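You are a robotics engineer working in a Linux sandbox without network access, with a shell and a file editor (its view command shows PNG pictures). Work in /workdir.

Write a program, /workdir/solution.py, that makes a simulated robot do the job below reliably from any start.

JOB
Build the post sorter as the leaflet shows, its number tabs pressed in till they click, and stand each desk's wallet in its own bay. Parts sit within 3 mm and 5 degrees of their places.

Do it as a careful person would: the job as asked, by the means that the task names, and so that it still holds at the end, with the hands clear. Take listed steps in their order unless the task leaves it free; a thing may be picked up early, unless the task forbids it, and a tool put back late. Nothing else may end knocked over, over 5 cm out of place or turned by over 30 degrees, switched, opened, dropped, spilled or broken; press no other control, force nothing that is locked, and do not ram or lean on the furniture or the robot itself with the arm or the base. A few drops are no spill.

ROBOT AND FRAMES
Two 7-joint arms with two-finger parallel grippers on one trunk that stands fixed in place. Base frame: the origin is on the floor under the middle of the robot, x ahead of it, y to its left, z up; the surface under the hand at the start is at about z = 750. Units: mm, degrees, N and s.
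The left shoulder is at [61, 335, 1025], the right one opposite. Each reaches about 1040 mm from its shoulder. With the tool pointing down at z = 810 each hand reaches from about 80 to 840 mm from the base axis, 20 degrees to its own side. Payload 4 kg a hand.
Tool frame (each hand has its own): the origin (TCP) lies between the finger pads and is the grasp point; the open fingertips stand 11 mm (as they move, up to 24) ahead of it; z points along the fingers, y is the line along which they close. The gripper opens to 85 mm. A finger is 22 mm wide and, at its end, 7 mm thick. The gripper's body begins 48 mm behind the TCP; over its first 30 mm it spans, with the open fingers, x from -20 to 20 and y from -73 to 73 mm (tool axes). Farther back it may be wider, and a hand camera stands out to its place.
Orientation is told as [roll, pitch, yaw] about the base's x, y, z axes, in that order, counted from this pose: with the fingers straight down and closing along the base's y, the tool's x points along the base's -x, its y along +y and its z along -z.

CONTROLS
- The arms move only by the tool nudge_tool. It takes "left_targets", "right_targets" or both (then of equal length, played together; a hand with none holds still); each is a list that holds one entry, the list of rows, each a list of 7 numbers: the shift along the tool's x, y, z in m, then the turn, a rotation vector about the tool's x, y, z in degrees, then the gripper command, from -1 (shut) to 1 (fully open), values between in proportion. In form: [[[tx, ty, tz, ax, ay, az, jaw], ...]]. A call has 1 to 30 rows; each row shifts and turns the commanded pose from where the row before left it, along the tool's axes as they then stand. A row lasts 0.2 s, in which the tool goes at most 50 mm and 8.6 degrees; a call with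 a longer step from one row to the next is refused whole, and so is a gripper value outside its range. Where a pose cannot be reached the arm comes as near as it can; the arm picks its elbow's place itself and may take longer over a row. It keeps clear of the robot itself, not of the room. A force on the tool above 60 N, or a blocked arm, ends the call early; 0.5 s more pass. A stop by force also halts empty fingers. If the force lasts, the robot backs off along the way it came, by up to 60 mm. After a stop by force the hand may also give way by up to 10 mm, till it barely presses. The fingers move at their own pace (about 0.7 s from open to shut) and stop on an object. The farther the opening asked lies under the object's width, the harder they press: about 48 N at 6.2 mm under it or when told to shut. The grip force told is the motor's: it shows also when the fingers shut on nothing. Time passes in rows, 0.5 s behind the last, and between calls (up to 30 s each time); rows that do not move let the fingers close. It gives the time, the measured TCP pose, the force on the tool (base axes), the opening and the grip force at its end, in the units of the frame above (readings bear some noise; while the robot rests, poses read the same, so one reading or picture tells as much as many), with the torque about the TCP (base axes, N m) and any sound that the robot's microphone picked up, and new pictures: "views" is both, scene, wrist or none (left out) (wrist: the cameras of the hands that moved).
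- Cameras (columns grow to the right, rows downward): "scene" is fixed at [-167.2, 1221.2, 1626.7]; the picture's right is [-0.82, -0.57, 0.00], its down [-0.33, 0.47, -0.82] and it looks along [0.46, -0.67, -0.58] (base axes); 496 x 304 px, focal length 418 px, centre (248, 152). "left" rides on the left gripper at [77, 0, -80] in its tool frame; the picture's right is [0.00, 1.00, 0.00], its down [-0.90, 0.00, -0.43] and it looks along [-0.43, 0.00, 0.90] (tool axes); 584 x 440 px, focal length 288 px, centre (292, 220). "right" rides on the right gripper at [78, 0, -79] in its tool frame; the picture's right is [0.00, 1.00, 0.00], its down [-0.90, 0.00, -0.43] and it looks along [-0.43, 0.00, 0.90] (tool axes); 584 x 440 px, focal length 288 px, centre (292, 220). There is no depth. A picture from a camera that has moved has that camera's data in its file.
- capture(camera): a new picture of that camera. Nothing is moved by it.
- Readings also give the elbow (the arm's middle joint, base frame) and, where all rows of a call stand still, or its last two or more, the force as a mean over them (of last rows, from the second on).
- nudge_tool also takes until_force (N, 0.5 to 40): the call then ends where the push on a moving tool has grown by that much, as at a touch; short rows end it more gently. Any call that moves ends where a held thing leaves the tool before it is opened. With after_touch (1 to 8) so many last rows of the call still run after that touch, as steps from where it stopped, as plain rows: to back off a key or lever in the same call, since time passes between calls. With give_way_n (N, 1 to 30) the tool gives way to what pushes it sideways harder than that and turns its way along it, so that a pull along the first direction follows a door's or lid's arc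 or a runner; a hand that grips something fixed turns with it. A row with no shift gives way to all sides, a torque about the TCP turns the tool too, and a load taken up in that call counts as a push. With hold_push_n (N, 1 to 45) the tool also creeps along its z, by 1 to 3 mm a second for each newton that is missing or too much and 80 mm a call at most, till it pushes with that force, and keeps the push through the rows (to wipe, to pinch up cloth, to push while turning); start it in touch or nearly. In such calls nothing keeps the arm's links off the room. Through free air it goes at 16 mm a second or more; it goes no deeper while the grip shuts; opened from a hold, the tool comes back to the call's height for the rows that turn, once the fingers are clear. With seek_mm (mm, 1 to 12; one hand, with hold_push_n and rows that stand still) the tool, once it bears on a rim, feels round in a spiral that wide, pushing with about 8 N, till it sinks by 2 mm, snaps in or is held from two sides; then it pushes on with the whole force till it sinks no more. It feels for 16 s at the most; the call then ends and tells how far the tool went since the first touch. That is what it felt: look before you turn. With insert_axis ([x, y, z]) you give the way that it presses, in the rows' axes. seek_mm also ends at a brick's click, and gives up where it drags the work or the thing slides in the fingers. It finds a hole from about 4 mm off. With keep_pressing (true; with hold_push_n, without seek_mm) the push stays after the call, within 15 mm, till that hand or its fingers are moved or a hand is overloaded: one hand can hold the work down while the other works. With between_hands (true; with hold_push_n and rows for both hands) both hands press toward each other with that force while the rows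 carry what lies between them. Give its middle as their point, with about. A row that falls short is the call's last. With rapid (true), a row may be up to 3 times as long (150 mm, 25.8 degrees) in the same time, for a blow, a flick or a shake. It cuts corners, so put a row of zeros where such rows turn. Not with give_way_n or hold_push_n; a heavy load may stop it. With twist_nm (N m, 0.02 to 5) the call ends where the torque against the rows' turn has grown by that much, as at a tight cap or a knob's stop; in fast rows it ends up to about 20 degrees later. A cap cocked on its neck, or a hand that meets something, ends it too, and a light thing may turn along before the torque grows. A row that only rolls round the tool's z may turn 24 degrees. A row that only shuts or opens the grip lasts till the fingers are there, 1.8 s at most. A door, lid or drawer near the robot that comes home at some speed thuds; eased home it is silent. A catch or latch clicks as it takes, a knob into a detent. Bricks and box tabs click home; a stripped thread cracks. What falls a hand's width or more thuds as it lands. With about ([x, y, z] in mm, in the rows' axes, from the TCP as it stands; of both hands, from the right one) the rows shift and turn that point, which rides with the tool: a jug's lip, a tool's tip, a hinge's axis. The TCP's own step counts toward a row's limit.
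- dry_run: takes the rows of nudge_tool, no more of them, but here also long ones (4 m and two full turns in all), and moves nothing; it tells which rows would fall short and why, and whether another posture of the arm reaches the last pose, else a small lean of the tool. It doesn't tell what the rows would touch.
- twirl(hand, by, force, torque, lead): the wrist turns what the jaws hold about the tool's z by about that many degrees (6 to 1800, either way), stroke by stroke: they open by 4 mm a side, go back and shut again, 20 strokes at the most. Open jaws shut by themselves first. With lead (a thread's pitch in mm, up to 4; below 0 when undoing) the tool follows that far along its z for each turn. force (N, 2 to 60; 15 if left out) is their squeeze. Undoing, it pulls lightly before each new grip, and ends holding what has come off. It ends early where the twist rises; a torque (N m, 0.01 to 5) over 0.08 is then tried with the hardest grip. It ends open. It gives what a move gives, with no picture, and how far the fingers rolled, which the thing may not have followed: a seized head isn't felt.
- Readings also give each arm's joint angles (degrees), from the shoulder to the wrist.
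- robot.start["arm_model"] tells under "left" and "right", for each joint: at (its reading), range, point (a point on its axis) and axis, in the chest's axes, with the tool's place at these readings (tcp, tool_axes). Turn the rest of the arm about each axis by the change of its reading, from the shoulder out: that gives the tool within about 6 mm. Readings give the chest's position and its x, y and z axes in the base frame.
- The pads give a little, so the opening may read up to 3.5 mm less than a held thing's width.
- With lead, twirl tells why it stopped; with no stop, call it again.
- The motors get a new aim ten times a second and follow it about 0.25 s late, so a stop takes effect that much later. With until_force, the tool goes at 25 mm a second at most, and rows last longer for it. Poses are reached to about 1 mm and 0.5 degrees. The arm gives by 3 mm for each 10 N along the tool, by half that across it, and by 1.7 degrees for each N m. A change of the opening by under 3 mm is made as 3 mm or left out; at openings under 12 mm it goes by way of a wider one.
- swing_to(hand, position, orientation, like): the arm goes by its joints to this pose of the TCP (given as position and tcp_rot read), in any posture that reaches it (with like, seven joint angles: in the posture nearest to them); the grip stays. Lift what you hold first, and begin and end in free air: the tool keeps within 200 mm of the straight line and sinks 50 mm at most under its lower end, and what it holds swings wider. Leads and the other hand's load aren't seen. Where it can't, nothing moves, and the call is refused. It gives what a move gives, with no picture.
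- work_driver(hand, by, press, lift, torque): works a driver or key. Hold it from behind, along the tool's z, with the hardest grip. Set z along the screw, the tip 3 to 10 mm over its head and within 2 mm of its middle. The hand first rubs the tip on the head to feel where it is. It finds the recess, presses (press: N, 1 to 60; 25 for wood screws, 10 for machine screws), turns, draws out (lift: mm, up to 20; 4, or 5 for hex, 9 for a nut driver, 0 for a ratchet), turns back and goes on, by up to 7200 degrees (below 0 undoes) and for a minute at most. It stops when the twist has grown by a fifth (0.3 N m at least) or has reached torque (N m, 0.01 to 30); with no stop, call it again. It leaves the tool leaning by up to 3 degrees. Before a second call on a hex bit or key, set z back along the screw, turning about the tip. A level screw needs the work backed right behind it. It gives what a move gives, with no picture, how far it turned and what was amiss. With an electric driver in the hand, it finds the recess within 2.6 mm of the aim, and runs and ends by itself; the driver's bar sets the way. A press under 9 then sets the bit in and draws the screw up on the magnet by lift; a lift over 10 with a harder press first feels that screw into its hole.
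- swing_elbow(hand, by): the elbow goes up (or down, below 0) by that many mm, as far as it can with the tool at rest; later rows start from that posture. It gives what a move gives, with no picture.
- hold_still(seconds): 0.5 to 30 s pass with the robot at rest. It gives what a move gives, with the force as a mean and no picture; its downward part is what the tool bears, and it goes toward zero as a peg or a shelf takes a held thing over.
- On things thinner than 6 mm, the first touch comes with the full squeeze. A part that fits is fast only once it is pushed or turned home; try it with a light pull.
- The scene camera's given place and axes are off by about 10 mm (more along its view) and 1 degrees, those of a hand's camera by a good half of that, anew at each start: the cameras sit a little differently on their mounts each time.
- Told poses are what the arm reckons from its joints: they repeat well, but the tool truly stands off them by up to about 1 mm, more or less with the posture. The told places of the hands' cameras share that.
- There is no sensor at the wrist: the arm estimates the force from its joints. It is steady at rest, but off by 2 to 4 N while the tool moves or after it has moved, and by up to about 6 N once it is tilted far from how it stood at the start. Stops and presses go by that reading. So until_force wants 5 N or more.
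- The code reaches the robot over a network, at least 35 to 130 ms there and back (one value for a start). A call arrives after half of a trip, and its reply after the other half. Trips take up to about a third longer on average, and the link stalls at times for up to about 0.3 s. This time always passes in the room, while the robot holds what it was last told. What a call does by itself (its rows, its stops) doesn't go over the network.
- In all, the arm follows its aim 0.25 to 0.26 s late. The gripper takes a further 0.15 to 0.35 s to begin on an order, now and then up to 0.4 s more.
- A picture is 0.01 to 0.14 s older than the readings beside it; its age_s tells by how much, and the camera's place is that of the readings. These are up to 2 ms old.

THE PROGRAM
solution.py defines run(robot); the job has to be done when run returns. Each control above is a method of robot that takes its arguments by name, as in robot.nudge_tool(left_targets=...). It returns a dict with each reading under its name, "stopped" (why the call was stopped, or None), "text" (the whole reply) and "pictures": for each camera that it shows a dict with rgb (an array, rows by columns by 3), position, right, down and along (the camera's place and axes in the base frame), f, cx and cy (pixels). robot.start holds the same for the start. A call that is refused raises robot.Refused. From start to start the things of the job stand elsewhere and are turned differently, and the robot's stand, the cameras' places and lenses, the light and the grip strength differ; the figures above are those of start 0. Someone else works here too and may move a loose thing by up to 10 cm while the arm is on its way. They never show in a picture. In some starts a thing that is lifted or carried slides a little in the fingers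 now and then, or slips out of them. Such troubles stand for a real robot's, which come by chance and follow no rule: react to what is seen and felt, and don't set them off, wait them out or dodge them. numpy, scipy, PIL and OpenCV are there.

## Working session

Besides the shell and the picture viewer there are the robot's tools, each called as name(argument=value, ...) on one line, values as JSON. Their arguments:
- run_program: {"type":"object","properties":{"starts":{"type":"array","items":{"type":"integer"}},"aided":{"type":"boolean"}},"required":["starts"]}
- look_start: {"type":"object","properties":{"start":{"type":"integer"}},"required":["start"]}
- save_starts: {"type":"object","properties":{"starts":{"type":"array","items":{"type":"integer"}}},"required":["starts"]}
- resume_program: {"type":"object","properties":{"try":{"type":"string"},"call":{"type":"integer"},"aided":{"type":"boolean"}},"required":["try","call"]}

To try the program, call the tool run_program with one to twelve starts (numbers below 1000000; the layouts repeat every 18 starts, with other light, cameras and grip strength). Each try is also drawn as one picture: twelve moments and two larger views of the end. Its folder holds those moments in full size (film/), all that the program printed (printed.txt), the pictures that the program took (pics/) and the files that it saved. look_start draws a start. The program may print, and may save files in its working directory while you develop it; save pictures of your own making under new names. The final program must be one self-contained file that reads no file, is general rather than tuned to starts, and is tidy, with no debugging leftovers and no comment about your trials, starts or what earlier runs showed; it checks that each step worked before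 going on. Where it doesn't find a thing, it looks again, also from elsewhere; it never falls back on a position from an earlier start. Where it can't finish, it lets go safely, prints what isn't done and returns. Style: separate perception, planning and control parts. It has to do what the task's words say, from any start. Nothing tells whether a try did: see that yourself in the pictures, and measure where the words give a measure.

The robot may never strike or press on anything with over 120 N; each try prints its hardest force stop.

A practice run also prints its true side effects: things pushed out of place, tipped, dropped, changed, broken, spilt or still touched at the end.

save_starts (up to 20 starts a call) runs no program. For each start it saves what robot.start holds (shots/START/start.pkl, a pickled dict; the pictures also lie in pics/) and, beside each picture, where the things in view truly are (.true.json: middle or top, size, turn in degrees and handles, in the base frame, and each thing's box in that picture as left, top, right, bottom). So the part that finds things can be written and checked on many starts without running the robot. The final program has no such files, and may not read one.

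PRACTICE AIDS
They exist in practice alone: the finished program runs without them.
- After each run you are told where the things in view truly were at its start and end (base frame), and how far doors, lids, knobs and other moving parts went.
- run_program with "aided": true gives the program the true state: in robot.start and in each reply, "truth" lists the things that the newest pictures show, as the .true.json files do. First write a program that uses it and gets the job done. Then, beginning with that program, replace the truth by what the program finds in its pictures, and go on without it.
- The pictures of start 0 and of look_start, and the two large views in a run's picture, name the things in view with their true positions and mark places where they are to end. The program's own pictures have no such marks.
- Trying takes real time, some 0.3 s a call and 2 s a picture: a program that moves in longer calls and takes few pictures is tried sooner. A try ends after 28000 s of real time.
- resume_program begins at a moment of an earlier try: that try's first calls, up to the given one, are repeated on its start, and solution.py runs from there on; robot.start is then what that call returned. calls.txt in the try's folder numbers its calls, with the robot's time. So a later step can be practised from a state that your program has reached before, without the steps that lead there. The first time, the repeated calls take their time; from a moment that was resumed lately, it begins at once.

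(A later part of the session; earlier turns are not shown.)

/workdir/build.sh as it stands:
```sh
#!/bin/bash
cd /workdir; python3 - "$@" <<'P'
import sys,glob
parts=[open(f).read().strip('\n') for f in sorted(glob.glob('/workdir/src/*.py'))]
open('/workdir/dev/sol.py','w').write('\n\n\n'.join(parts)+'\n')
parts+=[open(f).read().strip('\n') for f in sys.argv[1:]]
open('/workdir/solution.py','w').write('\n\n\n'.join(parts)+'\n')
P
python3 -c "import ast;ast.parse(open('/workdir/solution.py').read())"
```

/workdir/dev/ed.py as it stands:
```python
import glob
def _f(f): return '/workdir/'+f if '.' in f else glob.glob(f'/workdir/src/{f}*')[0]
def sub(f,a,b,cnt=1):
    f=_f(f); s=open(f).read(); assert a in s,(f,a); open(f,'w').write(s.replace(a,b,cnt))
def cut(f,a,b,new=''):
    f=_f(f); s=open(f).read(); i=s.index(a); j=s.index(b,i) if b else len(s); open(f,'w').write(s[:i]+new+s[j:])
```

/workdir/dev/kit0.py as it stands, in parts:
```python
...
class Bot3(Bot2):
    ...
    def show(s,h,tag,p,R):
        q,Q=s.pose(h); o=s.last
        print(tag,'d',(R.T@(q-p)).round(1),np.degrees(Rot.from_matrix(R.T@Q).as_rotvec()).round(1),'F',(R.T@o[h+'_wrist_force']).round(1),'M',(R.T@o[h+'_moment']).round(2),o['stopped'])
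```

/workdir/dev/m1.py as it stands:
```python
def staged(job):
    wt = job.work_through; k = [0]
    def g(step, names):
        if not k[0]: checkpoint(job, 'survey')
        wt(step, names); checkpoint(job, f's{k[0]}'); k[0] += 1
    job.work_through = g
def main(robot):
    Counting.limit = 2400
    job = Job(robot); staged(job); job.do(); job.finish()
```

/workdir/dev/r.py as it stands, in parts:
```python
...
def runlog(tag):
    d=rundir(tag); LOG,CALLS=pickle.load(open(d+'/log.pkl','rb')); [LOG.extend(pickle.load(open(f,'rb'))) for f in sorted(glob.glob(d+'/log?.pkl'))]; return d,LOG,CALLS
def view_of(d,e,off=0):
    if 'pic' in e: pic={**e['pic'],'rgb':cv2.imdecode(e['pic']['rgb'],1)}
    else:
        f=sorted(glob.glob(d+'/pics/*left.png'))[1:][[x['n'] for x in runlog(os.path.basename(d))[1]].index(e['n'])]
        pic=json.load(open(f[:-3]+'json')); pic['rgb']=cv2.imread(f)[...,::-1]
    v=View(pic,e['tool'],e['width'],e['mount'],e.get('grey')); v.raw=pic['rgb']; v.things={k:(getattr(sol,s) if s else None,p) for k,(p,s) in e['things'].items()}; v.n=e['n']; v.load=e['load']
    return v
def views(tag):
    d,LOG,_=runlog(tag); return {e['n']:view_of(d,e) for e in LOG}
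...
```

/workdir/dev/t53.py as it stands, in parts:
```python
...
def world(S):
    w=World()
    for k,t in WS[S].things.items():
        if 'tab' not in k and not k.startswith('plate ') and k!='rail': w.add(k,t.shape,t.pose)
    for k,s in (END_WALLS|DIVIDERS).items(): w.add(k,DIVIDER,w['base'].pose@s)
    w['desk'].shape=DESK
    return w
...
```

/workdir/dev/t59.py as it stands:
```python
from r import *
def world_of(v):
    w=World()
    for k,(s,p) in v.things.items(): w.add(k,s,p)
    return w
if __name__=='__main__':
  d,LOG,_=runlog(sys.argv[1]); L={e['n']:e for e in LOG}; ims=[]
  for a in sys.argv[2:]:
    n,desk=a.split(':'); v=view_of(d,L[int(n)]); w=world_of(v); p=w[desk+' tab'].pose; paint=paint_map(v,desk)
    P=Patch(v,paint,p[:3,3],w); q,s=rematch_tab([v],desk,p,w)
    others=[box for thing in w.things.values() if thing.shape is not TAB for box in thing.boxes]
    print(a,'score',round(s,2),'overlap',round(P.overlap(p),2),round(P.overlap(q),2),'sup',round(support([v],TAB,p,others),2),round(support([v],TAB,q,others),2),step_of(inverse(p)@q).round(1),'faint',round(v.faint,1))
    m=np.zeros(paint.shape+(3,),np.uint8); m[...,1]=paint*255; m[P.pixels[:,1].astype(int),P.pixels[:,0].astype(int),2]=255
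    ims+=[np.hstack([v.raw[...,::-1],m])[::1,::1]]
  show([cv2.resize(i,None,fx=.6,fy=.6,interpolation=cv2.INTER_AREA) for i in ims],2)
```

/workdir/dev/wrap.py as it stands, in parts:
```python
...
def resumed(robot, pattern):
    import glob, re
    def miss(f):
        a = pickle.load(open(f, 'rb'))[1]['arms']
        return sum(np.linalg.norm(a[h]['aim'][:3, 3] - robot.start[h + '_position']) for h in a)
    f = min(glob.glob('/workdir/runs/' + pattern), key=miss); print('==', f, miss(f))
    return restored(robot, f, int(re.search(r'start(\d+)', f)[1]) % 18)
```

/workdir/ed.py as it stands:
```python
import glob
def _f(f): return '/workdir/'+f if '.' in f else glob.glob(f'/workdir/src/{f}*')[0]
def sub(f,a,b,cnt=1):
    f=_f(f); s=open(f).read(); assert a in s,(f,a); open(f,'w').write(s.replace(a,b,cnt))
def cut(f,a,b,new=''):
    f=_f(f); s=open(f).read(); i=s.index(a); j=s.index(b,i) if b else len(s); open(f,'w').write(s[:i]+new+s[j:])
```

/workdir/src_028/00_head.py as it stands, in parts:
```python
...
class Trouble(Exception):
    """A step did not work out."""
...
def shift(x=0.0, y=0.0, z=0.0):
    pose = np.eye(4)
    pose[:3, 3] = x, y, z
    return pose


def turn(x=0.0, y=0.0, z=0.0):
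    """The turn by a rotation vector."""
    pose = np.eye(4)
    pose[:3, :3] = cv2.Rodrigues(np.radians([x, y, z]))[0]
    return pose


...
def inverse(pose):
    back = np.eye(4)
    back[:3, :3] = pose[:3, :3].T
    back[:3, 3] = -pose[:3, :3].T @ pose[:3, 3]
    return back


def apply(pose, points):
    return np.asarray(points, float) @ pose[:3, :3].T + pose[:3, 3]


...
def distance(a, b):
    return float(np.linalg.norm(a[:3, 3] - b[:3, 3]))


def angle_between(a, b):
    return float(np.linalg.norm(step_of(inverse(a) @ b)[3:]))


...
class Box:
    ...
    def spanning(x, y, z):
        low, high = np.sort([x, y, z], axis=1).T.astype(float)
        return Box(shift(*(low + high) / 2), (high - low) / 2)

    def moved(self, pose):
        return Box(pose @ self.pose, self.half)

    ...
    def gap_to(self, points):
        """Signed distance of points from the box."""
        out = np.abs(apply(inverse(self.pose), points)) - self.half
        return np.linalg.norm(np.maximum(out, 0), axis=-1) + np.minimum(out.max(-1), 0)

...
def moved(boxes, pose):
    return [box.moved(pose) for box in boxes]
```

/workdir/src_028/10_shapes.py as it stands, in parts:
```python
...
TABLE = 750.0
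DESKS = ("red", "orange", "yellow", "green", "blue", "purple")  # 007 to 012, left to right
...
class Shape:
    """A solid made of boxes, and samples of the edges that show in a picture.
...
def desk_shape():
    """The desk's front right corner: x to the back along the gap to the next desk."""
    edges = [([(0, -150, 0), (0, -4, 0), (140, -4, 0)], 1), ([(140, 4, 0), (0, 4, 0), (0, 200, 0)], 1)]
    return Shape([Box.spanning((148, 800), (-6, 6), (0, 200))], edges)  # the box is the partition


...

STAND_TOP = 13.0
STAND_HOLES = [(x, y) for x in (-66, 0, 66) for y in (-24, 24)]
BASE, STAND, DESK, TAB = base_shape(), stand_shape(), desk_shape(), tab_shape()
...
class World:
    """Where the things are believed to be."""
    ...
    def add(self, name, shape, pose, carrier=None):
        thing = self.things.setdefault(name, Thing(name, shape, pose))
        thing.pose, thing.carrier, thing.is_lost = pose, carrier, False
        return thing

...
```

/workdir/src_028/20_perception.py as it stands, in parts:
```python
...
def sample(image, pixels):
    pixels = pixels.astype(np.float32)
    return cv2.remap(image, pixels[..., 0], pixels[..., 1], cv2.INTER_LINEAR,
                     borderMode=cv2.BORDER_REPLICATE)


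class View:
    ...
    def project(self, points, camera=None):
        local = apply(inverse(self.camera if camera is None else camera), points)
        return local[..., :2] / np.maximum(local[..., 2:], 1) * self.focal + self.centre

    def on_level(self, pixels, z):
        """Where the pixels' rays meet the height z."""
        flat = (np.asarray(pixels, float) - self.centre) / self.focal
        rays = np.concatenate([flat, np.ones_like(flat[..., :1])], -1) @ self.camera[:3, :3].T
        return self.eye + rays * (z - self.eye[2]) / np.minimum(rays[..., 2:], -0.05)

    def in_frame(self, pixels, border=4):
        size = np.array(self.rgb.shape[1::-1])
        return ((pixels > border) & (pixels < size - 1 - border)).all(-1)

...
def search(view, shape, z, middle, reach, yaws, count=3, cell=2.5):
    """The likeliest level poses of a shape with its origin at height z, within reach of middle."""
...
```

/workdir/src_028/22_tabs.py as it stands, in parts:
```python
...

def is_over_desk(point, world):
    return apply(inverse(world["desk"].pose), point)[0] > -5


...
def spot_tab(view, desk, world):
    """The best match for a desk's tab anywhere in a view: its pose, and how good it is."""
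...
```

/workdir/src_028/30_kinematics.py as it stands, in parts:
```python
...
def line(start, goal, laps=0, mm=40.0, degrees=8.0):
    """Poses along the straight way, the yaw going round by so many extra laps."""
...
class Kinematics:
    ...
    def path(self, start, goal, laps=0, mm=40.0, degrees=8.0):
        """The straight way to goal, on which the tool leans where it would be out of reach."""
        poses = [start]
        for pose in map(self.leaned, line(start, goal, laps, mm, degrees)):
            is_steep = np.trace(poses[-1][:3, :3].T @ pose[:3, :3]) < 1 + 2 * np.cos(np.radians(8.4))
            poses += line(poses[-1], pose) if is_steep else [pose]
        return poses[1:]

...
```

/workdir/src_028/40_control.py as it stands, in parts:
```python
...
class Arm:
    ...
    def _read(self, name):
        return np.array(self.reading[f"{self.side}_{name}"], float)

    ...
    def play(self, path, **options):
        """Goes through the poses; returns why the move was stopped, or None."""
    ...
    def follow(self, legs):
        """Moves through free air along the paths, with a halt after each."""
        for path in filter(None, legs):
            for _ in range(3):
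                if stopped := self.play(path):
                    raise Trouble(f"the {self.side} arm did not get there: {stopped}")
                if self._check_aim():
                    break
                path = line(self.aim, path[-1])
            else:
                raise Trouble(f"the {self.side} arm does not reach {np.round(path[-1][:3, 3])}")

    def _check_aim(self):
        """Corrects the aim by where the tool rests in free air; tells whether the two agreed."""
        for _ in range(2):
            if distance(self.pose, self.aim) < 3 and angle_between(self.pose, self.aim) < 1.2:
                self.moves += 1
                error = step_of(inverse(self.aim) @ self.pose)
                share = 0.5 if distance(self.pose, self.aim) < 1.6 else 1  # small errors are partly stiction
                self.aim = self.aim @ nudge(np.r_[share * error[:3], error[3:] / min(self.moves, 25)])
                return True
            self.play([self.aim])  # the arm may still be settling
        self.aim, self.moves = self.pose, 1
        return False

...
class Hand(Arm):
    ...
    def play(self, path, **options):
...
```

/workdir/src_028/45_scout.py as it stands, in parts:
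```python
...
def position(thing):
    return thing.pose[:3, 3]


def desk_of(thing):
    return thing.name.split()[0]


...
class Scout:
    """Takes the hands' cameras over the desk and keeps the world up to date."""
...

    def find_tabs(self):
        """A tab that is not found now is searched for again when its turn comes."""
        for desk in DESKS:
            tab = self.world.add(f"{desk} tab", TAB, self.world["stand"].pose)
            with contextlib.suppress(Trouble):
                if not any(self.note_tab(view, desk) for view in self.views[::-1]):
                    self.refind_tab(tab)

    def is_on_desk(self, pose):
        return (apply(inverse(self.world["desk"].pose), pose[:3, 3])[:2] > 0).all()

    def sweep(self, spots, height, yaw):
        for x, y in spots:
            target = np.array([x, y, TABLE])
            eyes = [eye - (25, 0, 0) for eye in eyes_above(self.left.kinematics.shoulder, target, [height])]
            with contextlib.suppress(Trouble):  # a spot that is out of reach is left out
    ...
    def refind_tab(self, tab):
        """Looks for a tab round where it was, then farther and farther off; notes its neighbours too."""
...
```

View /workdir/v/a.png

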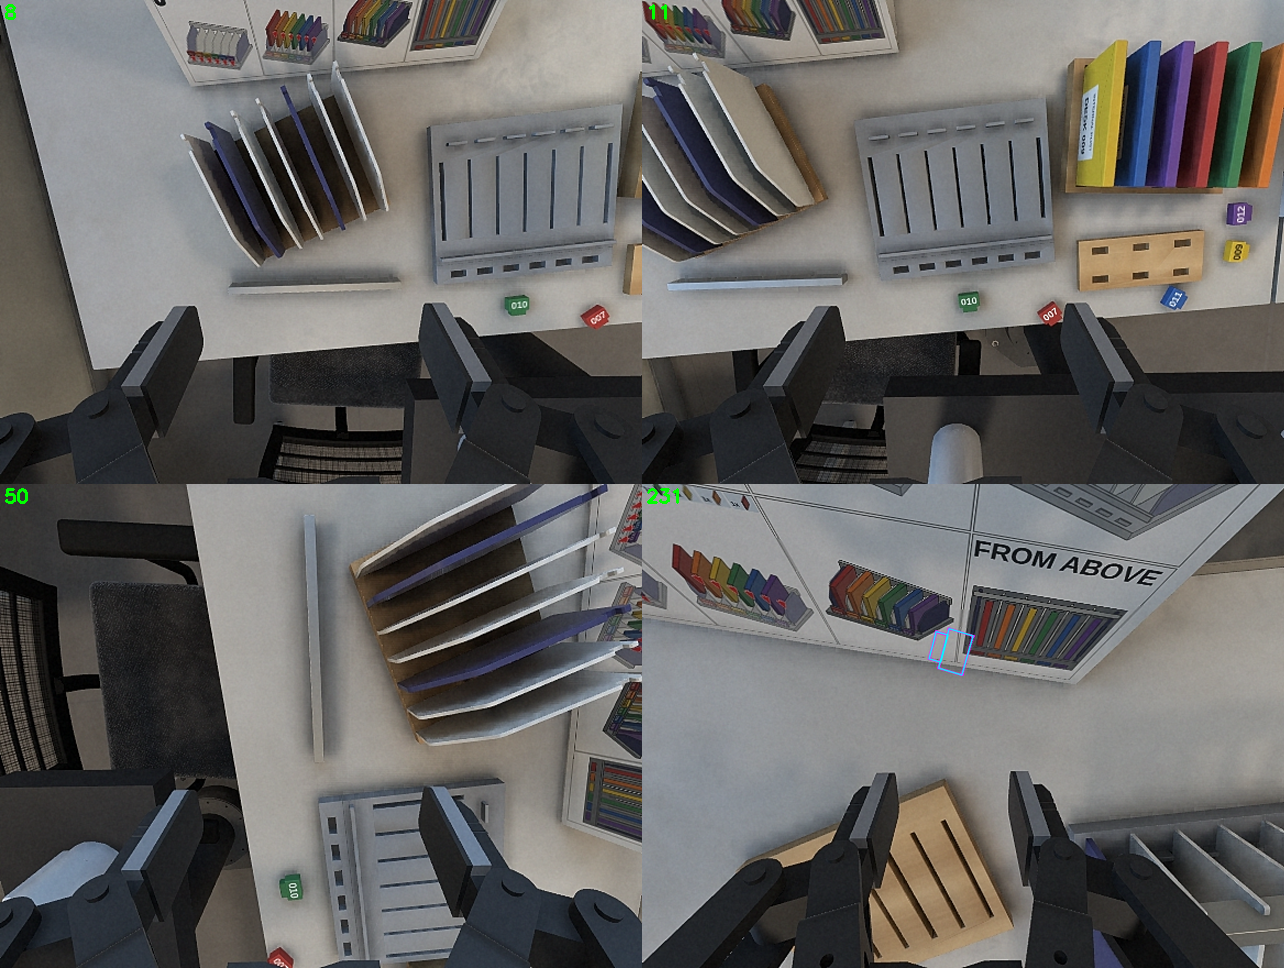

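```bash
cd /workdir/dev; cat > t66.py <<'EOF'
from t59 import *
import re
runs={}
for d in sorted(glob.glob('/workdir/runs/02[268]*')):
    if os.path.exists(d+'/ck_s0.pkl'): runs[int(re.search(r'start(\d+)',d)[1])%18]=os.path.basename(d)
ims=[]
for S in sorted(runs):
    d,LOG,_=runlog(runs[S]); w=world_of(view_of(d,LOG[24])); D=w['desk'].pose
    X,Y=np.meshgrid(np.arange(800,-40,-4.),np.arange(1500,-100,-4.),indexing='ij'); P=apply(D,np.stack([X,Y,0*X],-1))
    best=np.full(X.shape,1e9); im=np.zeros(X.shape+(3,),np.uint8)
    for e in LOG[:6]:
        v=view_of(d,e); px=v.project(P); dist=np.where(v.in_frame(px)&(px[...,1]<275),np.linalg.norm(P-v.eye,axis=-1),1e9); m=dist<best; best[m]=dist[m]; im[m]=sample(v.rgb,px)[m][:,::-1]
    for x in (400,500): cv2.line(im,(0,(800-x)//4),(400,(800-x)//4),(0,255,0),1)
    for y in (500,1000): cv2.line(im,((1500-y)//4,0),((1500-y)//4,75),(0,255,0),1)
    cv2.putText(im,str(S),(4,18),0,.6,(0,0,255),2); ims.append(im)
    T=np.array([apply(inverse(D),position(w[k+' tab'])) for k in DESKS]); print(S,xy(D),T[:,:2].min(0).round(),T[:,:2].max(0).round(),round(max(distance(w[k+' tab'].pose,w['stand'].pose) for k in DESKS)))
show(ims,4)
EOF
python t66.py | head -30
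```

```text
0 [ 213.99 -253.57  750.     -3.99] [43. 67.] [292. 361.] 253
1 [ 375.68 -210.58  750.      6.42] [26. 79.] [263. 398.] 224
2 [241.21 -96.65 750.     5.95] [23. 73.] [258. 482.] 253
3 [ 340.18 -215.31  750.      4.65] [30. 72.] [535. 758.] 681
4 [ 360.34 -255.63  750.      1.45] [50. 79.] [268. 608.] 316
5 [ 231.56 -286.03  750.     -4.67] [19. 74.] [385. 506.] 363
6 [ 256.09 -258.88  750.      3.2 ] [23. 63.] [267. 663.] 432
7 [ 324.15 -193.46  750.      2.05] [28. 85.] [210. 366.] 181
8 [ 258.58 -289.02  750.     -0.94] [ 20. 102.] [120. 525.] 299
9 [ 362.11 -196.3   750.      5.61] [29. 69.] [370. 391.] 316
10 [ 289.06 -236.35  750.      6.23] [14. 70.] [329. 566.] 337
11 [ 212.72 -292.5   750.      1.19] [28. 91.] [127. 586.] 357
12 [ 267.33 -241.63  750.     -6.87] [20. 66.] [138. 402.] 176
13 [ 249.96 -321.01  750.     -5.4 ] [28. 76.] [342. 492.] 354
14 [ 291.46 -240.86  750.     -4.42] [27. 84.] [257. 406.] 217
15 [ 279.7  -303.14  750.      4.28] [33. 62.] [345. 547.] 320
16 [ 328.98 -279.96  750.      1.47] [34. 68.] [225. 607.] 377Traceback (most recent call last):
  File "/workdir/dev/t66.py", line 16, in <module>
    T=np.array([apply(inverse(D),position(w[k+' tab'])) for k in DESKS]); print(S,xy(D),T[:,:2].min(0).round(),T[:,:2].max(0).round(),round(max(distance(w[k+' tab'].pose,w['stand'].pose) for k in DESKS)))
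                                          ~^^^^^^^^^^
  File "/workdir/dev/sol.py", line 337, in __getitem__
    return self.things[name]
           ~~~~~~~~~~~^^^^^^
KeyError: 'yellow tab'
```

View /workdir/v/a.png

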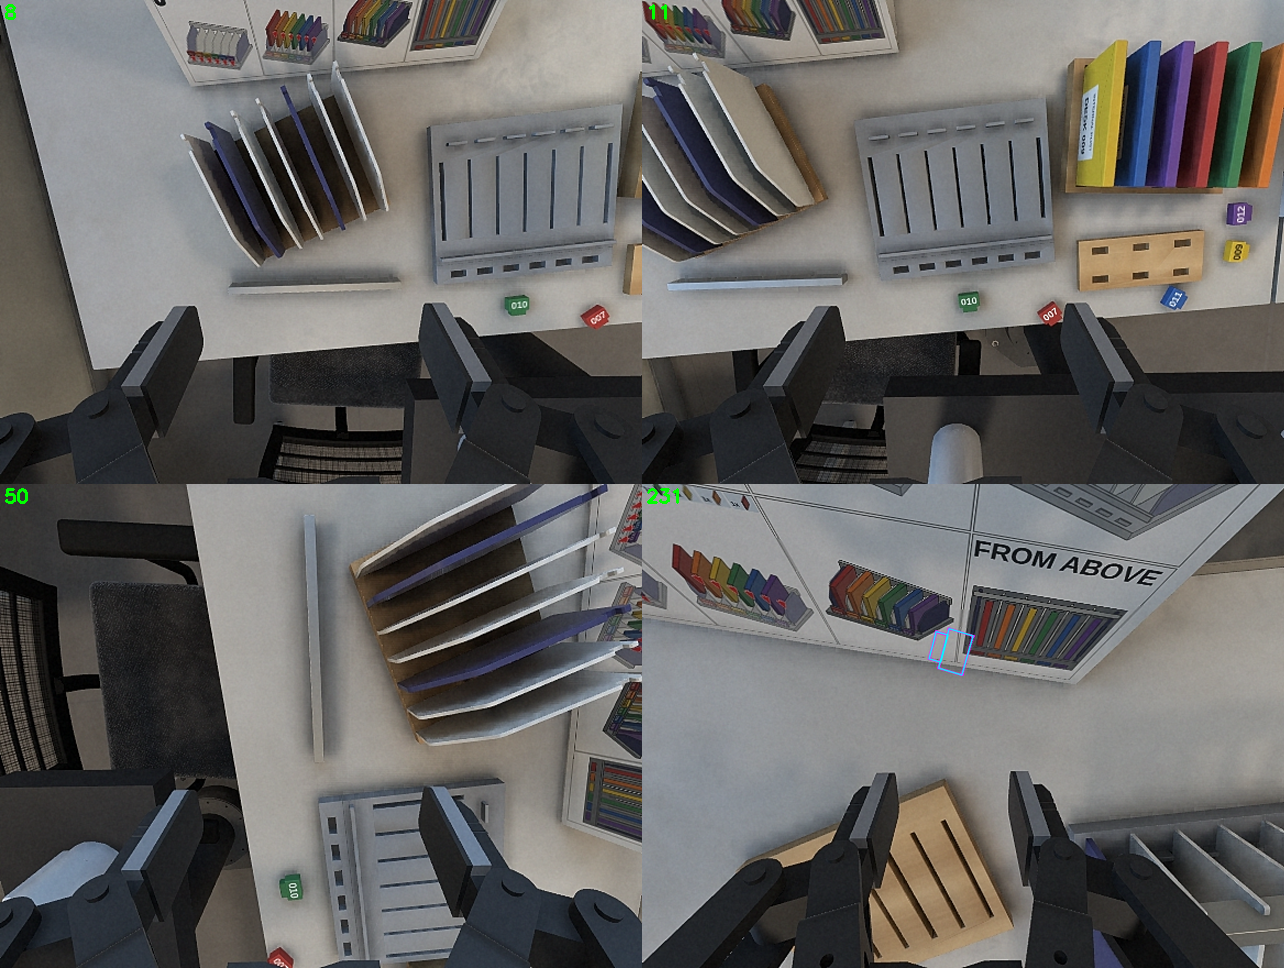

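```bash
cd /workdir/dev; sed -i 's/LOG\[24\]/LOG[32]/' t66.py; python t66.py | tail -1
```

```text
17 [ 351.68 -284.76  750.      2.95] [19. 65.] [232. 485.] 256
```

View /workdir/v/a.png

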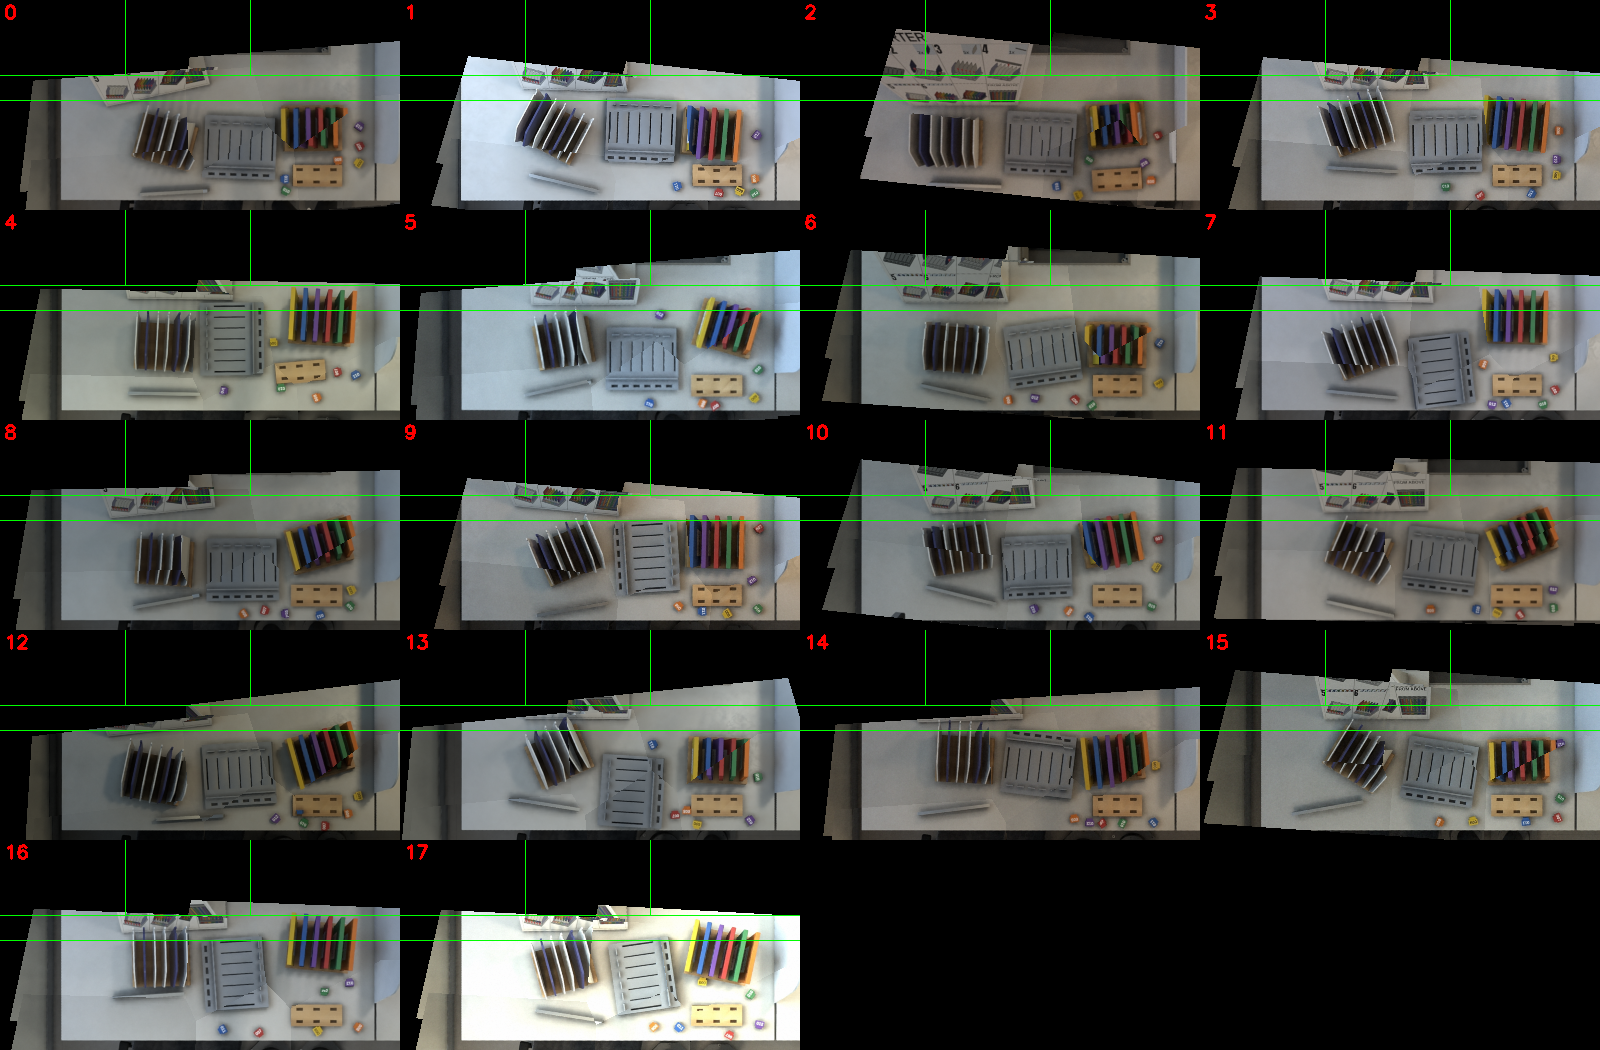

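```bash
cd /workdir/dev; cat > t67.py <<'EOF'
from t59 import *
V=views('028_start57'); v=V[231]; D=world_of(v)['desk'].pose
a,b=v.on_level([(392,181),(10,118)],TABLE); u=(b-a)/np.linalg.norm(b-a)
for px in ((516,73),(583,15)):
    ray=v.on_level(px,TABLE)-v.eye; p=v.eye+ray*((a-v.eye)@u)/(ray@u); print(apply(inverse(D),a),apply(inverse(D),p),np.degrees(np.arcsin((p-a)[2]/np.linalg.norm(p-a))))
EOF
python t67.py; cat fake.py | head -70
```

```text
[497.18 652.56   0.  ] [565.73 634.95 132.36] 61.86487378498895
[497.18 652.56   0.  ] [580.24 631.23 160.71] 61.91563728294557
from t import *
import sol
WS=pickle.load(open('/workdir/data/worlds.pkl','rb'))
class Fake:
    class Refused(Exception): pass
    def __init__(s,S):
        s.start=pickle.load(open(f'/workdir/shots/{S}/start.pkl','rb')); s.r={k:v for k,v in s.start.items() if k!='pictures'}; s.r['text']=''; s.r['heard']='snap'; s.t=0; s.swings=0; s.worst=99
        s.K={h:Kinematics(s.start,h) for h in('left','right')}; s.P={h:shift(*s.start[h+'_position'])@DOWN for h in s.K}; s.j={h:np.array(s.start[h+'_joint angles']) for h in s.K}
    def out(s,h):
        s.r.update({h+'_position':s.P[h][:3,3],h+'_tcp_rot':Rotation.from_matrix((s.P[h]@DOWN)[:3,:3]).as_euler('xyz',degrees=True),h+'_joint angles':s.j[h],'stopped':None}); return dict(s.r)
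    def nudge_tool(s,left_targets=None,right_targets=None,**k):
        h='left' if left_targets else 'right'; rows=(left_targets or right_targets)[0]; s.t+=.2*len(rows)+.6
        for r in rows:
            assert np.linalg.norm(r[:3])<=.05 and np.linalg.norm(r[3:6])<=8.6,r
            if not ('until_force' in k and s.job.hands[h].load and s.P[h][2,3]<s.floor): s.P[h]=s.P[h]@nudge(np.r_[np.array(r[:3])*1000,r[3:6]])
            s.j[h],room=s.K[h].follow(s.j[h],[s.P[h]]); lim=np.array(s.start['arm_model'][h]['range'])
            m=min((s.j[h]-lim[:,0]).min(),(lim[:,1]-s.j[h]).min()) if room>-1e9 else -99; s.where=(h,s.P[h][:3,3].round(),s.j[h].round()) if m<s.worst else s.where; s.worst=min(s.worst,m)
        w=(rows[-1][6]+1)*42.5; old=s.r[h+'_width']
        if s.closing: s.r[h+'_width'],s.r[h+'_finger_force']=s.closing,40; s.closing=None; s.t+=1
        elif w>old+1 or s.r[h+'_finger_force']<8: s.r[h+'_width'],s.r[h+'_finger_force']=w,0
        return s.out(h)
    closing=None; floor=0; where=None
    def swing_to(s,hand,position,orientation,like):
        s.t+=np.abs(s.j[hand]-like).max()/50+1; s.swings+=1; s.j[hand]=np.array(like,float); s.P[hand]=s.K[hand].forward(s.j[hand])[0]; return s.out(hand)
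    def capture(s,camera): return {'pictures':{camera:None}}
class V:
    def __init__(s,p,tool,*a): s.tool=tool
    def shows(s,p): return np.ones(len(p))
    def colour_at(s,p): return np.ones(3)
def simulate(S,jit=0,verbose=False):
    rb=Fake(S); T={k:t.pose.copy() for k,t in WS[S].things.items()}
    if S==12: T['blue tab']=T['stand']@shift(*min(STAND_HOLES,key=lambda h:distance(T['stand']@shift(*h,23),T['blue tab'])),23.5)
    if S==6: T['blue tab']=place(*T['blue tab'][:2,3],757,20)@turn(x=90)
    if jit:
        rng=np.random.default_rng(jit*100+S)
        for d in DESKS:
            if not is_upright(T[d+' tab']):
                for _ in range(200):
                    p=resting(place(*(T[d+' tab'][:2,3]+rng.uniform(-70,70,2)),757,rng.uniform(0,360))@(RESTS[rng.integers(4)] if jit>100 else LYING),750)
                    others=[b for k,t in WS[S].things.items() if k!=d+' tab' for b in moved(t.shape.boxes,T[k])]
                    if Obstacles(others).clearance(TAB.boxes,[shift(z=3)@p])>1.5 and (apply(inverse(T['desk']),p[:3,3])[:2]>22).all(): T[d+' tab']=p; break
    job=simulate.job=Job(rb); rb.job=job; job.hands={'left':job.left,'right':job.right}; sc=job.scout; log=[]
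    sol.View=V; sol.calibrate=lambda v,b:v; sol.top_paint=lambda v,p:{**{d:distance(p,T[d+' wallet']) for d in DESKS},'navy':min(distance(p,T[f'plate {k}']) for k in(1,4))}
    cur=[None]; f0=sc.find
    def find(name,*a,**k): cur[0]={'rack of walls':'plate rack','rack of wallets':'wallet rack'}.get(name,name); return f0(name,*a,**k)
    sc.find=find; sol.discover=lambda *a:[T[cur[0]]]; sol.locate=lambda v,s,g,*a:(g,1.); sol.fit=lambda v,s,p,*a:p; sol.support=lambda *a:1.
    sol.spot_tab=lambda v,d,w:(w[d+' tab'].pose if d+' tab' in w.things and w[d+' tab'].pose is not w['stand'].pose else T[d+' tab'],1.); sc.confirm=sc.confirm_sorter=lambda *a:True; sc.measure_rail0=sc.measure_rail
    def mr():
        p=job.world['rail'].pose; sc.measure_rail0(); job.world['rail'].pose=p
    sc.measure_rail=mr
    def tilt(p): return round(float(np.degrees(np.arccos(-p[2,2]))))
    for arm in job.hands.values():
        def wrap_take(arm=arm,f=arm.take,g=arm.set_fingers,lo=arm.lower):
            def take(th,c):
                ob=Obstacles(job.world.boxes(th)); gap=min(ob.clearance(hand(c.opening),shaft(p@c.tool)) for p in(th.pose,arm.last.goal))
                log.append(f"{th.name[:3]}{'R' if arm.side=='right' else ''}{'L' if th.shape is TAB and not is_upright(arm.last.goal) else ''}"+(f't{tilt(th.pose@c.tool)}' if tilt(th.pose@c.tool) else '')+(f'(g{gap:.1f})' if gap<2.5 else '')+(f'[c{c.cost:.0f}]' if c.cost>7.5 else ''))
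                def grip(w): rb.closing=c.width; g(w)
                arm.set_fingers=grip; f(th,c); arm.set_fingers=g
            def lower(goal,*a,**k): rb.floor=(goal@arm.hold)[2,3]+1; return lo(goal,*a,**k)
            def choose(*a,c=arm.choose): arm.last=c(*a); return arm.last
            def drag(th,tool,way): log.append(f'{th.name[:3]}DRAG{arm.side[0]}{np.linalg.norm(way[:3,3]):.0f}'); arm.move(tool); arm.move(way@tool); th.pose=way@th.pose; arm.rise(50)
            arm.drag=drag; arm.choose=choose; arm.take=take; arm.lower=lower
        wrap_take()
    t0=time.time(); sol.print=lambda *a:log.append('!!'+str(a[0])[:3]+str(a[0]).split(':')[-1][:22]) if not str(a[0]).startswith('  ') else None
    try:
        sc.survey(); ts=rb.t
        for step,names in (job.stages[3:4] if jit>100 else job.stages): job.work_through(step,names); log.append('|')
        job.left.park()
    except Trouble as e: log.append(f'STOP {e} {job.left.aim[:3].round(1).tolist()} {job.left.joints.round()}')
    return f"{S:2}/{jit} t={rb.t:.0f} cpu={time.time()-t0:.0f} swings={rb.swings} worst={rb.worst:.0f} {rb.where if rb.worst<3 else ''}"+' '.join(log).replace('div ','').replace('lef rig | | ','')
```

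```bash
cd /workdir; cat > e6.py <<'EOF'
from ed import *
sub('10','''    return Shape([Box.spanning((148, 800), (-6, 6), (0, 200))], edges)  # the box is the partition
''','''    return Shape([PARTITION, LEAFLET], edges)
''')
sub('10','''STAND_TOP = 13.0
''','''PARTITION = Box.spanning((148, 800), (-6, 6), (0, 200))
LEAFLET = Box.spanning((0, 300), (560, 1130), (-300, 0)).moved(shift(435) @ turn(y=-62))  # roughly
STAND_TOP = 13.0
''')
sub('22','''def is_over_desk(point, world):
    return apply(inverse(world["desk"].pose), point)[0] > -5
''','''def may_be_tab(point, world):
    """Whether a point is over the desk, and away from the leaflet with its coloured drawings."""
    point = apply(inverse(world["desk"].pose), point)
    return point[0] > -5 and LEAFLET.gap_to(point) > 50
''')
sub('22','is_over_desk(point, world):','may_be_tab(point, world):')
cut('45','''    def find_tabs(self):''','''    def is_on_desk(''','''    def find_tabs(self):
        """Goes by what most views agree on. A tab that is not found is searched for again in its turn."""
        tabs = [self.world.add(f"{desk} tab", TAB, self.world["stand"].pose) for desk in DESKS]
        for tab in tabs:
            matches = [spot_tab(view, desk_of(tab), self.world) for view in self.views]
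            matches = [(pose, score) for pose, score in matches if score > 0.7]
            groups = [[match for match in matches if distance(match[0], pose) < 10] for pose, _ in matches]
            group = max(groups, key=len, default=[(tab.pose, 0)])
            tab.pose, tab.is_lost = max(group, key=lambda match: match[1])[0], len(group) < 2
        for tab in tabs:
            with contextlib.suppress(Trouble):
                if tab.is_lost:
                    self.refind_tab(tab)

''')
cut('40','''        for path in filter(None, legs):''','''    def _check_aim(''','''        for path in filter(None, legs):
            start = self.aim
            for _ in range(3):
                if stopped := self.play(path):
                    raise Trouble(f"the {self.side} arm did not get there: {stopped}")
                if self._check_aim():
                    break
                if np.linalg.norm(self._read("wrist_force")) > 18:
                    self.play(line(self.aim, start, mm=10)[:4])
                    raise Trouble(f"the {self.side} arm met something on its way")
                path = line(self.aim, path[-1])
            else:
                raise Trouble(f"the {self.side} arm does not reach {np.round(path[-1][:3, 3])}")

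''')
EOF
python e6.py; ./build.sh dev/wrap.py dev/m1.py; cd dev; cat > t68.py <<'EOF'
from t59 import *
import re
for d in sorted(glob.glob('/workdir/runs/02[68]*'))[int(sys.argv[1])::2]:
    if not os.path.exists(d+'/ck_s0.pkl'): continue
    _,LOG,_=runlog(os.path.basename(d)); w0=world_of(view_of(d,LOG[32])); w=World()
    for k,t in w0.things.items():
        if 'tab' not in k: w.add(k,t.shape,world_of(view_of(d,LOG[17]))[k].pose)
    sc=Scout(w,None,None); sc.views=[view_of(d,e) for e in LOG[:16]]; lost=[]; sc.refind_tab=lambda t:lost.append(t.name); t=time.time(); sc.find_tabs()
    print(d[-7:],round(time.time()-t),lost,[(round(distance(w[k+' tab'].pose,w0[k+' tab'].pose)),round(angle_between(w[k+' tab'].pose,w0[k+' tab'].pose))) for k in DESKS],flush=True)
EOF
export OMP_NUM_THREADS=1; (python t68.py 0 > /tmp/a.txt 2>&1 & python t68.py 1 > /tmp/b.txt 2>&1; wait); cat /tmp/a.txt /tmp/b.txt | head -30
```

```text
start36 21 [] [(2, 0), (0, 2), (2, 2), (2, 1), (2, 1), (0, 0)]
start38 20 [] [(0, 0), (0, 1), (0, 0), (0, 0), (0, 1), (0, 0)]
start40 23 [] [(0, 0), (0, 0), (1, 1), (1, 0), (0, 0), (0, 0)]
start42 27 [] [(1, 1), (1, 0), (0, 0), (9, 88), (0, 0), (1, 0)]
start44 23 [] [(2, 1), (0, 0), (1, 1), (0, 0), (0, 1), (1, 2)]
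start46 17 [] [(0, 0), (1, 2), (0, 2), (0, 0), (0, 1), (0, 1)]
start38 20 [] [(0, 0), (0, 1), (0, 0), (0, 1), (0, 0), (1, 0)]
start48 29 [] [(0, 0), (0, 0), (1, 2), (0, 0), (0, 0), (1, 1)]
start50 22 [] [(2, 0), (0, 0), (0, 0), (1, 1), (0, 0), (0, 0)]
start52 18 [] [(0, 0), (0, 1), (1, 1), (0, 0), (0, 0), (0, 0)]
start54 19 [] [(2, 0), (1, 1), (1, 1), (1, 1), (0, 1), (1, 0)]
start56 21 [] [(0, 0), (0, 0), (0, 0), (1, 1), (19, 177), (0, 0)]
start37 19 [] [(0, 0), (0, 1), (0, 1), (0, 1), (2, 2), (6, 99)]
start41 18 ['orange tab'] [(0, 5), (0, 0), (4, 90), (0, 0), (1, 1), (1, 0)]
start43 20 [] [(1, 3), (0, 0), (0, 2), (0, 0), (1, 1), (0, 0)]
start45 26 [] [(0, 0), (1, 2), (0, 0), (0, 0), (0, 0), (0, 0)]
start47 20 [] [(0, 0), (9, 118), (0, 0), (0, 1), (15, 120), (1, 1)]
start39 18 [] [(0, 1), (1, 1), (1, 2), (0, 1), (0, 0), (0, 0)]
start49 21 [] [(1, 1), (0, 0), (0, 0), (1, 0), (1, 0), (0, 0)]
start51 22 [] [(1, 3), (1, 2), (0, 0), (0, 0), (1, 1), (0, 1)]
start53 21 ['orange tab'] [(0, 2), (256, 98), (0, 1), (0, 1), (1, 2), (1, 0)]
start55 18 [] [(0, 0), (0, 1), (0, 0), (0, 1), (0, 0), (0, 0)]
start57 21 [] [(635, 143), (0, 1), (1, 1), (1, 1), (0, 1), (1, 1)]
```

```bash
cd /workdir/runs; for p in "38 red wallet is not" "39 orange wallet is not" "54 fingers met" "55 did not shut" "53 divider 2 is not" "39 no way to take"; do set -- $p; s=$1; shift; echo "--- $s"; grep -m1 -B5 -A4 "$*" 028_start$s/trace.txt | cut -c1-130; done
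```

```text
--- 38
  560 press 45 above 1.9 snap
  563 confirm_sorter True [0.0, 0.2, 0.0, 0.0, 0.0, -0.1]
  563 confirm purple tab True [0.4, -0.3, 0.0, 0.0, 0.0, -0.4] sup 0.85
== checkpoint s3 call 562 t=985.2
  569 confirm red wallet False [0.0, 0.0, 0.0, 0.0, 0.0, 0.0] sup 0.36
red wallet: the red wallet is not where it was
  572 refind rack of wallets [0.1, -0.1, 0.0, 0.0, 0.0, -0.0]
  575 confirm red wallet True [-0.0, -0.0, 0.0, 0.0, 0.0, -0.0] sup 0.79
  577 grasp red wallet left tilt 0 w 13.6/14.0 cost 4 off [-0.0, 0.0, 0.2, 0.0, 0.1, -0.0] t=1016
  583 confirm_sorter True [-0.4, -0.6, 0.0, 0.0, 0.0, 0.2]
--- 39
  636 grasp orange wallet left tilt 0 w 13.6/14.0 cost 4 off [0.5, -0.0, -0.3, -0.0, -0.1, 0.0] t=1113
  641 confirm_sorter True [0.0, 0.3, 0.0, 0.0, 0.0, 0.2]
  643 lower above 12.9 err [0.7, 0.3, 12.9, 0.0, -0.0, -0.0] F [1.8, 0.2, -0.7] 
  647 confirm_sorter True [-0.1, 0.0, 0.0, 0.0, 0.0, -0.1]
  647 confirm orange wallet True [0.4, 0.2, 5.7, -4.3, -0.0, 0.1] sup 0.94
orange wallet: the orange wallet is not seen in its place
  650 refind base [-0.2, 0.8, 0.0, 0.0, 0.0, -0.0]
  652 confirm_sorter True [0.1, 0.0, 0.0, 0.0, 0.0, 0.1]
  652 confirm orange wallet True [-0.1, -0.7, 5.7, -4.3, -0.0, 0.2] sup 0.89
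  655 confirm orange wallet True [0.6, -0.0, -0.0, 0.0, 0.0, -0.1] sup 0.95
--- 54
  213 lower above 0.8 err [-0.0, 0.1, 0.8, -0.0, 0.1, 0.0] F [-3.4, 2.2, 11.7] 
  217 confirm_sorter True [0.2, 0.0, 0.0, 0.0, 0.0, 0.0]
  217 confirm rail True [-0.0, 0.0, 0.0, 0.0, 0.0, -0.0] sup 0.86
== checkpoint s2 call 216 t=362.6
  224 confirm red tab True [0.7, 0.0, -0.8, 0.0, 0.4, 0.0] sup 0.85
red tab: the fingers met something on their way to the red tab
  229 swing left [0.8, -0.2, 1.0, 0.2, -0.1, -0.2, 0.3]
  233 refind_tab red tab at [415.4, -225.8, 757.0] up [0. 1. 0.]
  236 swing right [0.0, 0.1, 0.3, -0.1, -0.3, 0.1, 0.0]
  244 confirm red tab True [-0.6, 0.0, -2.2, 0.0, 0.4, 0.0] sup 0.78
--- 55
  496 heard snap
  500 press 45 above 0.9 snap
  503 confirm_sorter True [-0.2, -0.1, 0.0, 0.0, 0.0, 0.0]
  503 confirm blue tab True [-1.0, -0.1, 0.0, 0.0, 0.0, 0.5] sup 0.88
  510 confirm purple tab True [0.5, 0.0, -0.3, 0.0, -1.0, -0.0] sup 0.83
purple tab: the fingers did not shut on the purple tab
  517 swing left [-0.4, -0.1, -0.5, 0.2, 0.1, -0.3, 0.0]
  535 study 3 views score 0.87
  535 refind_tab purple tab at [634.5, -105.4, 757.0] up [0. 1. 0.]
  538 swing right [0.5, -0.1, 0.7, 0.2, -0.1, -0.1, 0.2]
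--- 53
  136 confirm_sorter True [-0.1, 0.1, 0.0, 0.0, 0.0, -0.0]
  137 lower above 0.2 err [0.9, -0.7, 0.2, 0.0, 0.1, -0.0] F [-0.9, -0.8, 11.5] 
  141 confirm_sorter True [0.3, 0.3, 0.0, 0.0, 0.0, -0.0]
  141 confirm divider 1 True [0.2, -0.2, 0.0, 0.0, 0.0, -0.0] sup 0.79
  146 confirm divider 2 False [0.0, 0.0, 0.0, 0.0, 0.0, 0.0] sup 0.36
divider 2: the divider 2 is not where it was
  149 refind rack of walls [0.2, -0.1, 0.0, 0.0, 0.0, 0.0]
  152 confirm divider 2 False [0.0, 0.0, 0.0, 0.0, 0.0, 0.0] sup 0.30
  154 grasp divider 2 left tilt 0 w 4.2/4.0 cost 0 off [-0.1, 0.0, -0.1, 0.0, -0.0, -0.0] t=296
  159 confirm_sorter True [-0.3, -0.3, 0.0, 0.0, 0.0, 0.0]
--- 39
  263 press 25 above 3.0 
  266 heard snap
  270 press 45 above 1.9 snap
  273 confirm_sorter True [-0.3, 0.3, 0.0, 0.0, 0.0, 0.1]
  273 confirm red tab True [-0.3, -0.1, 0.0, 0.0, 0.0, -0.5] sup 1.00
orange tab: there is no way to take the orange tab
  276 swing left [2.1, 0.0, 3.0, 0.0, -0.8, 0.0, 0.7]
  280 refind_tab orange tab at [613.3, -118.4, 757.0] up [0. 1. 0.]
orange tab: there is no way to take the orange tab
  293 study 3 views score 0.91
```

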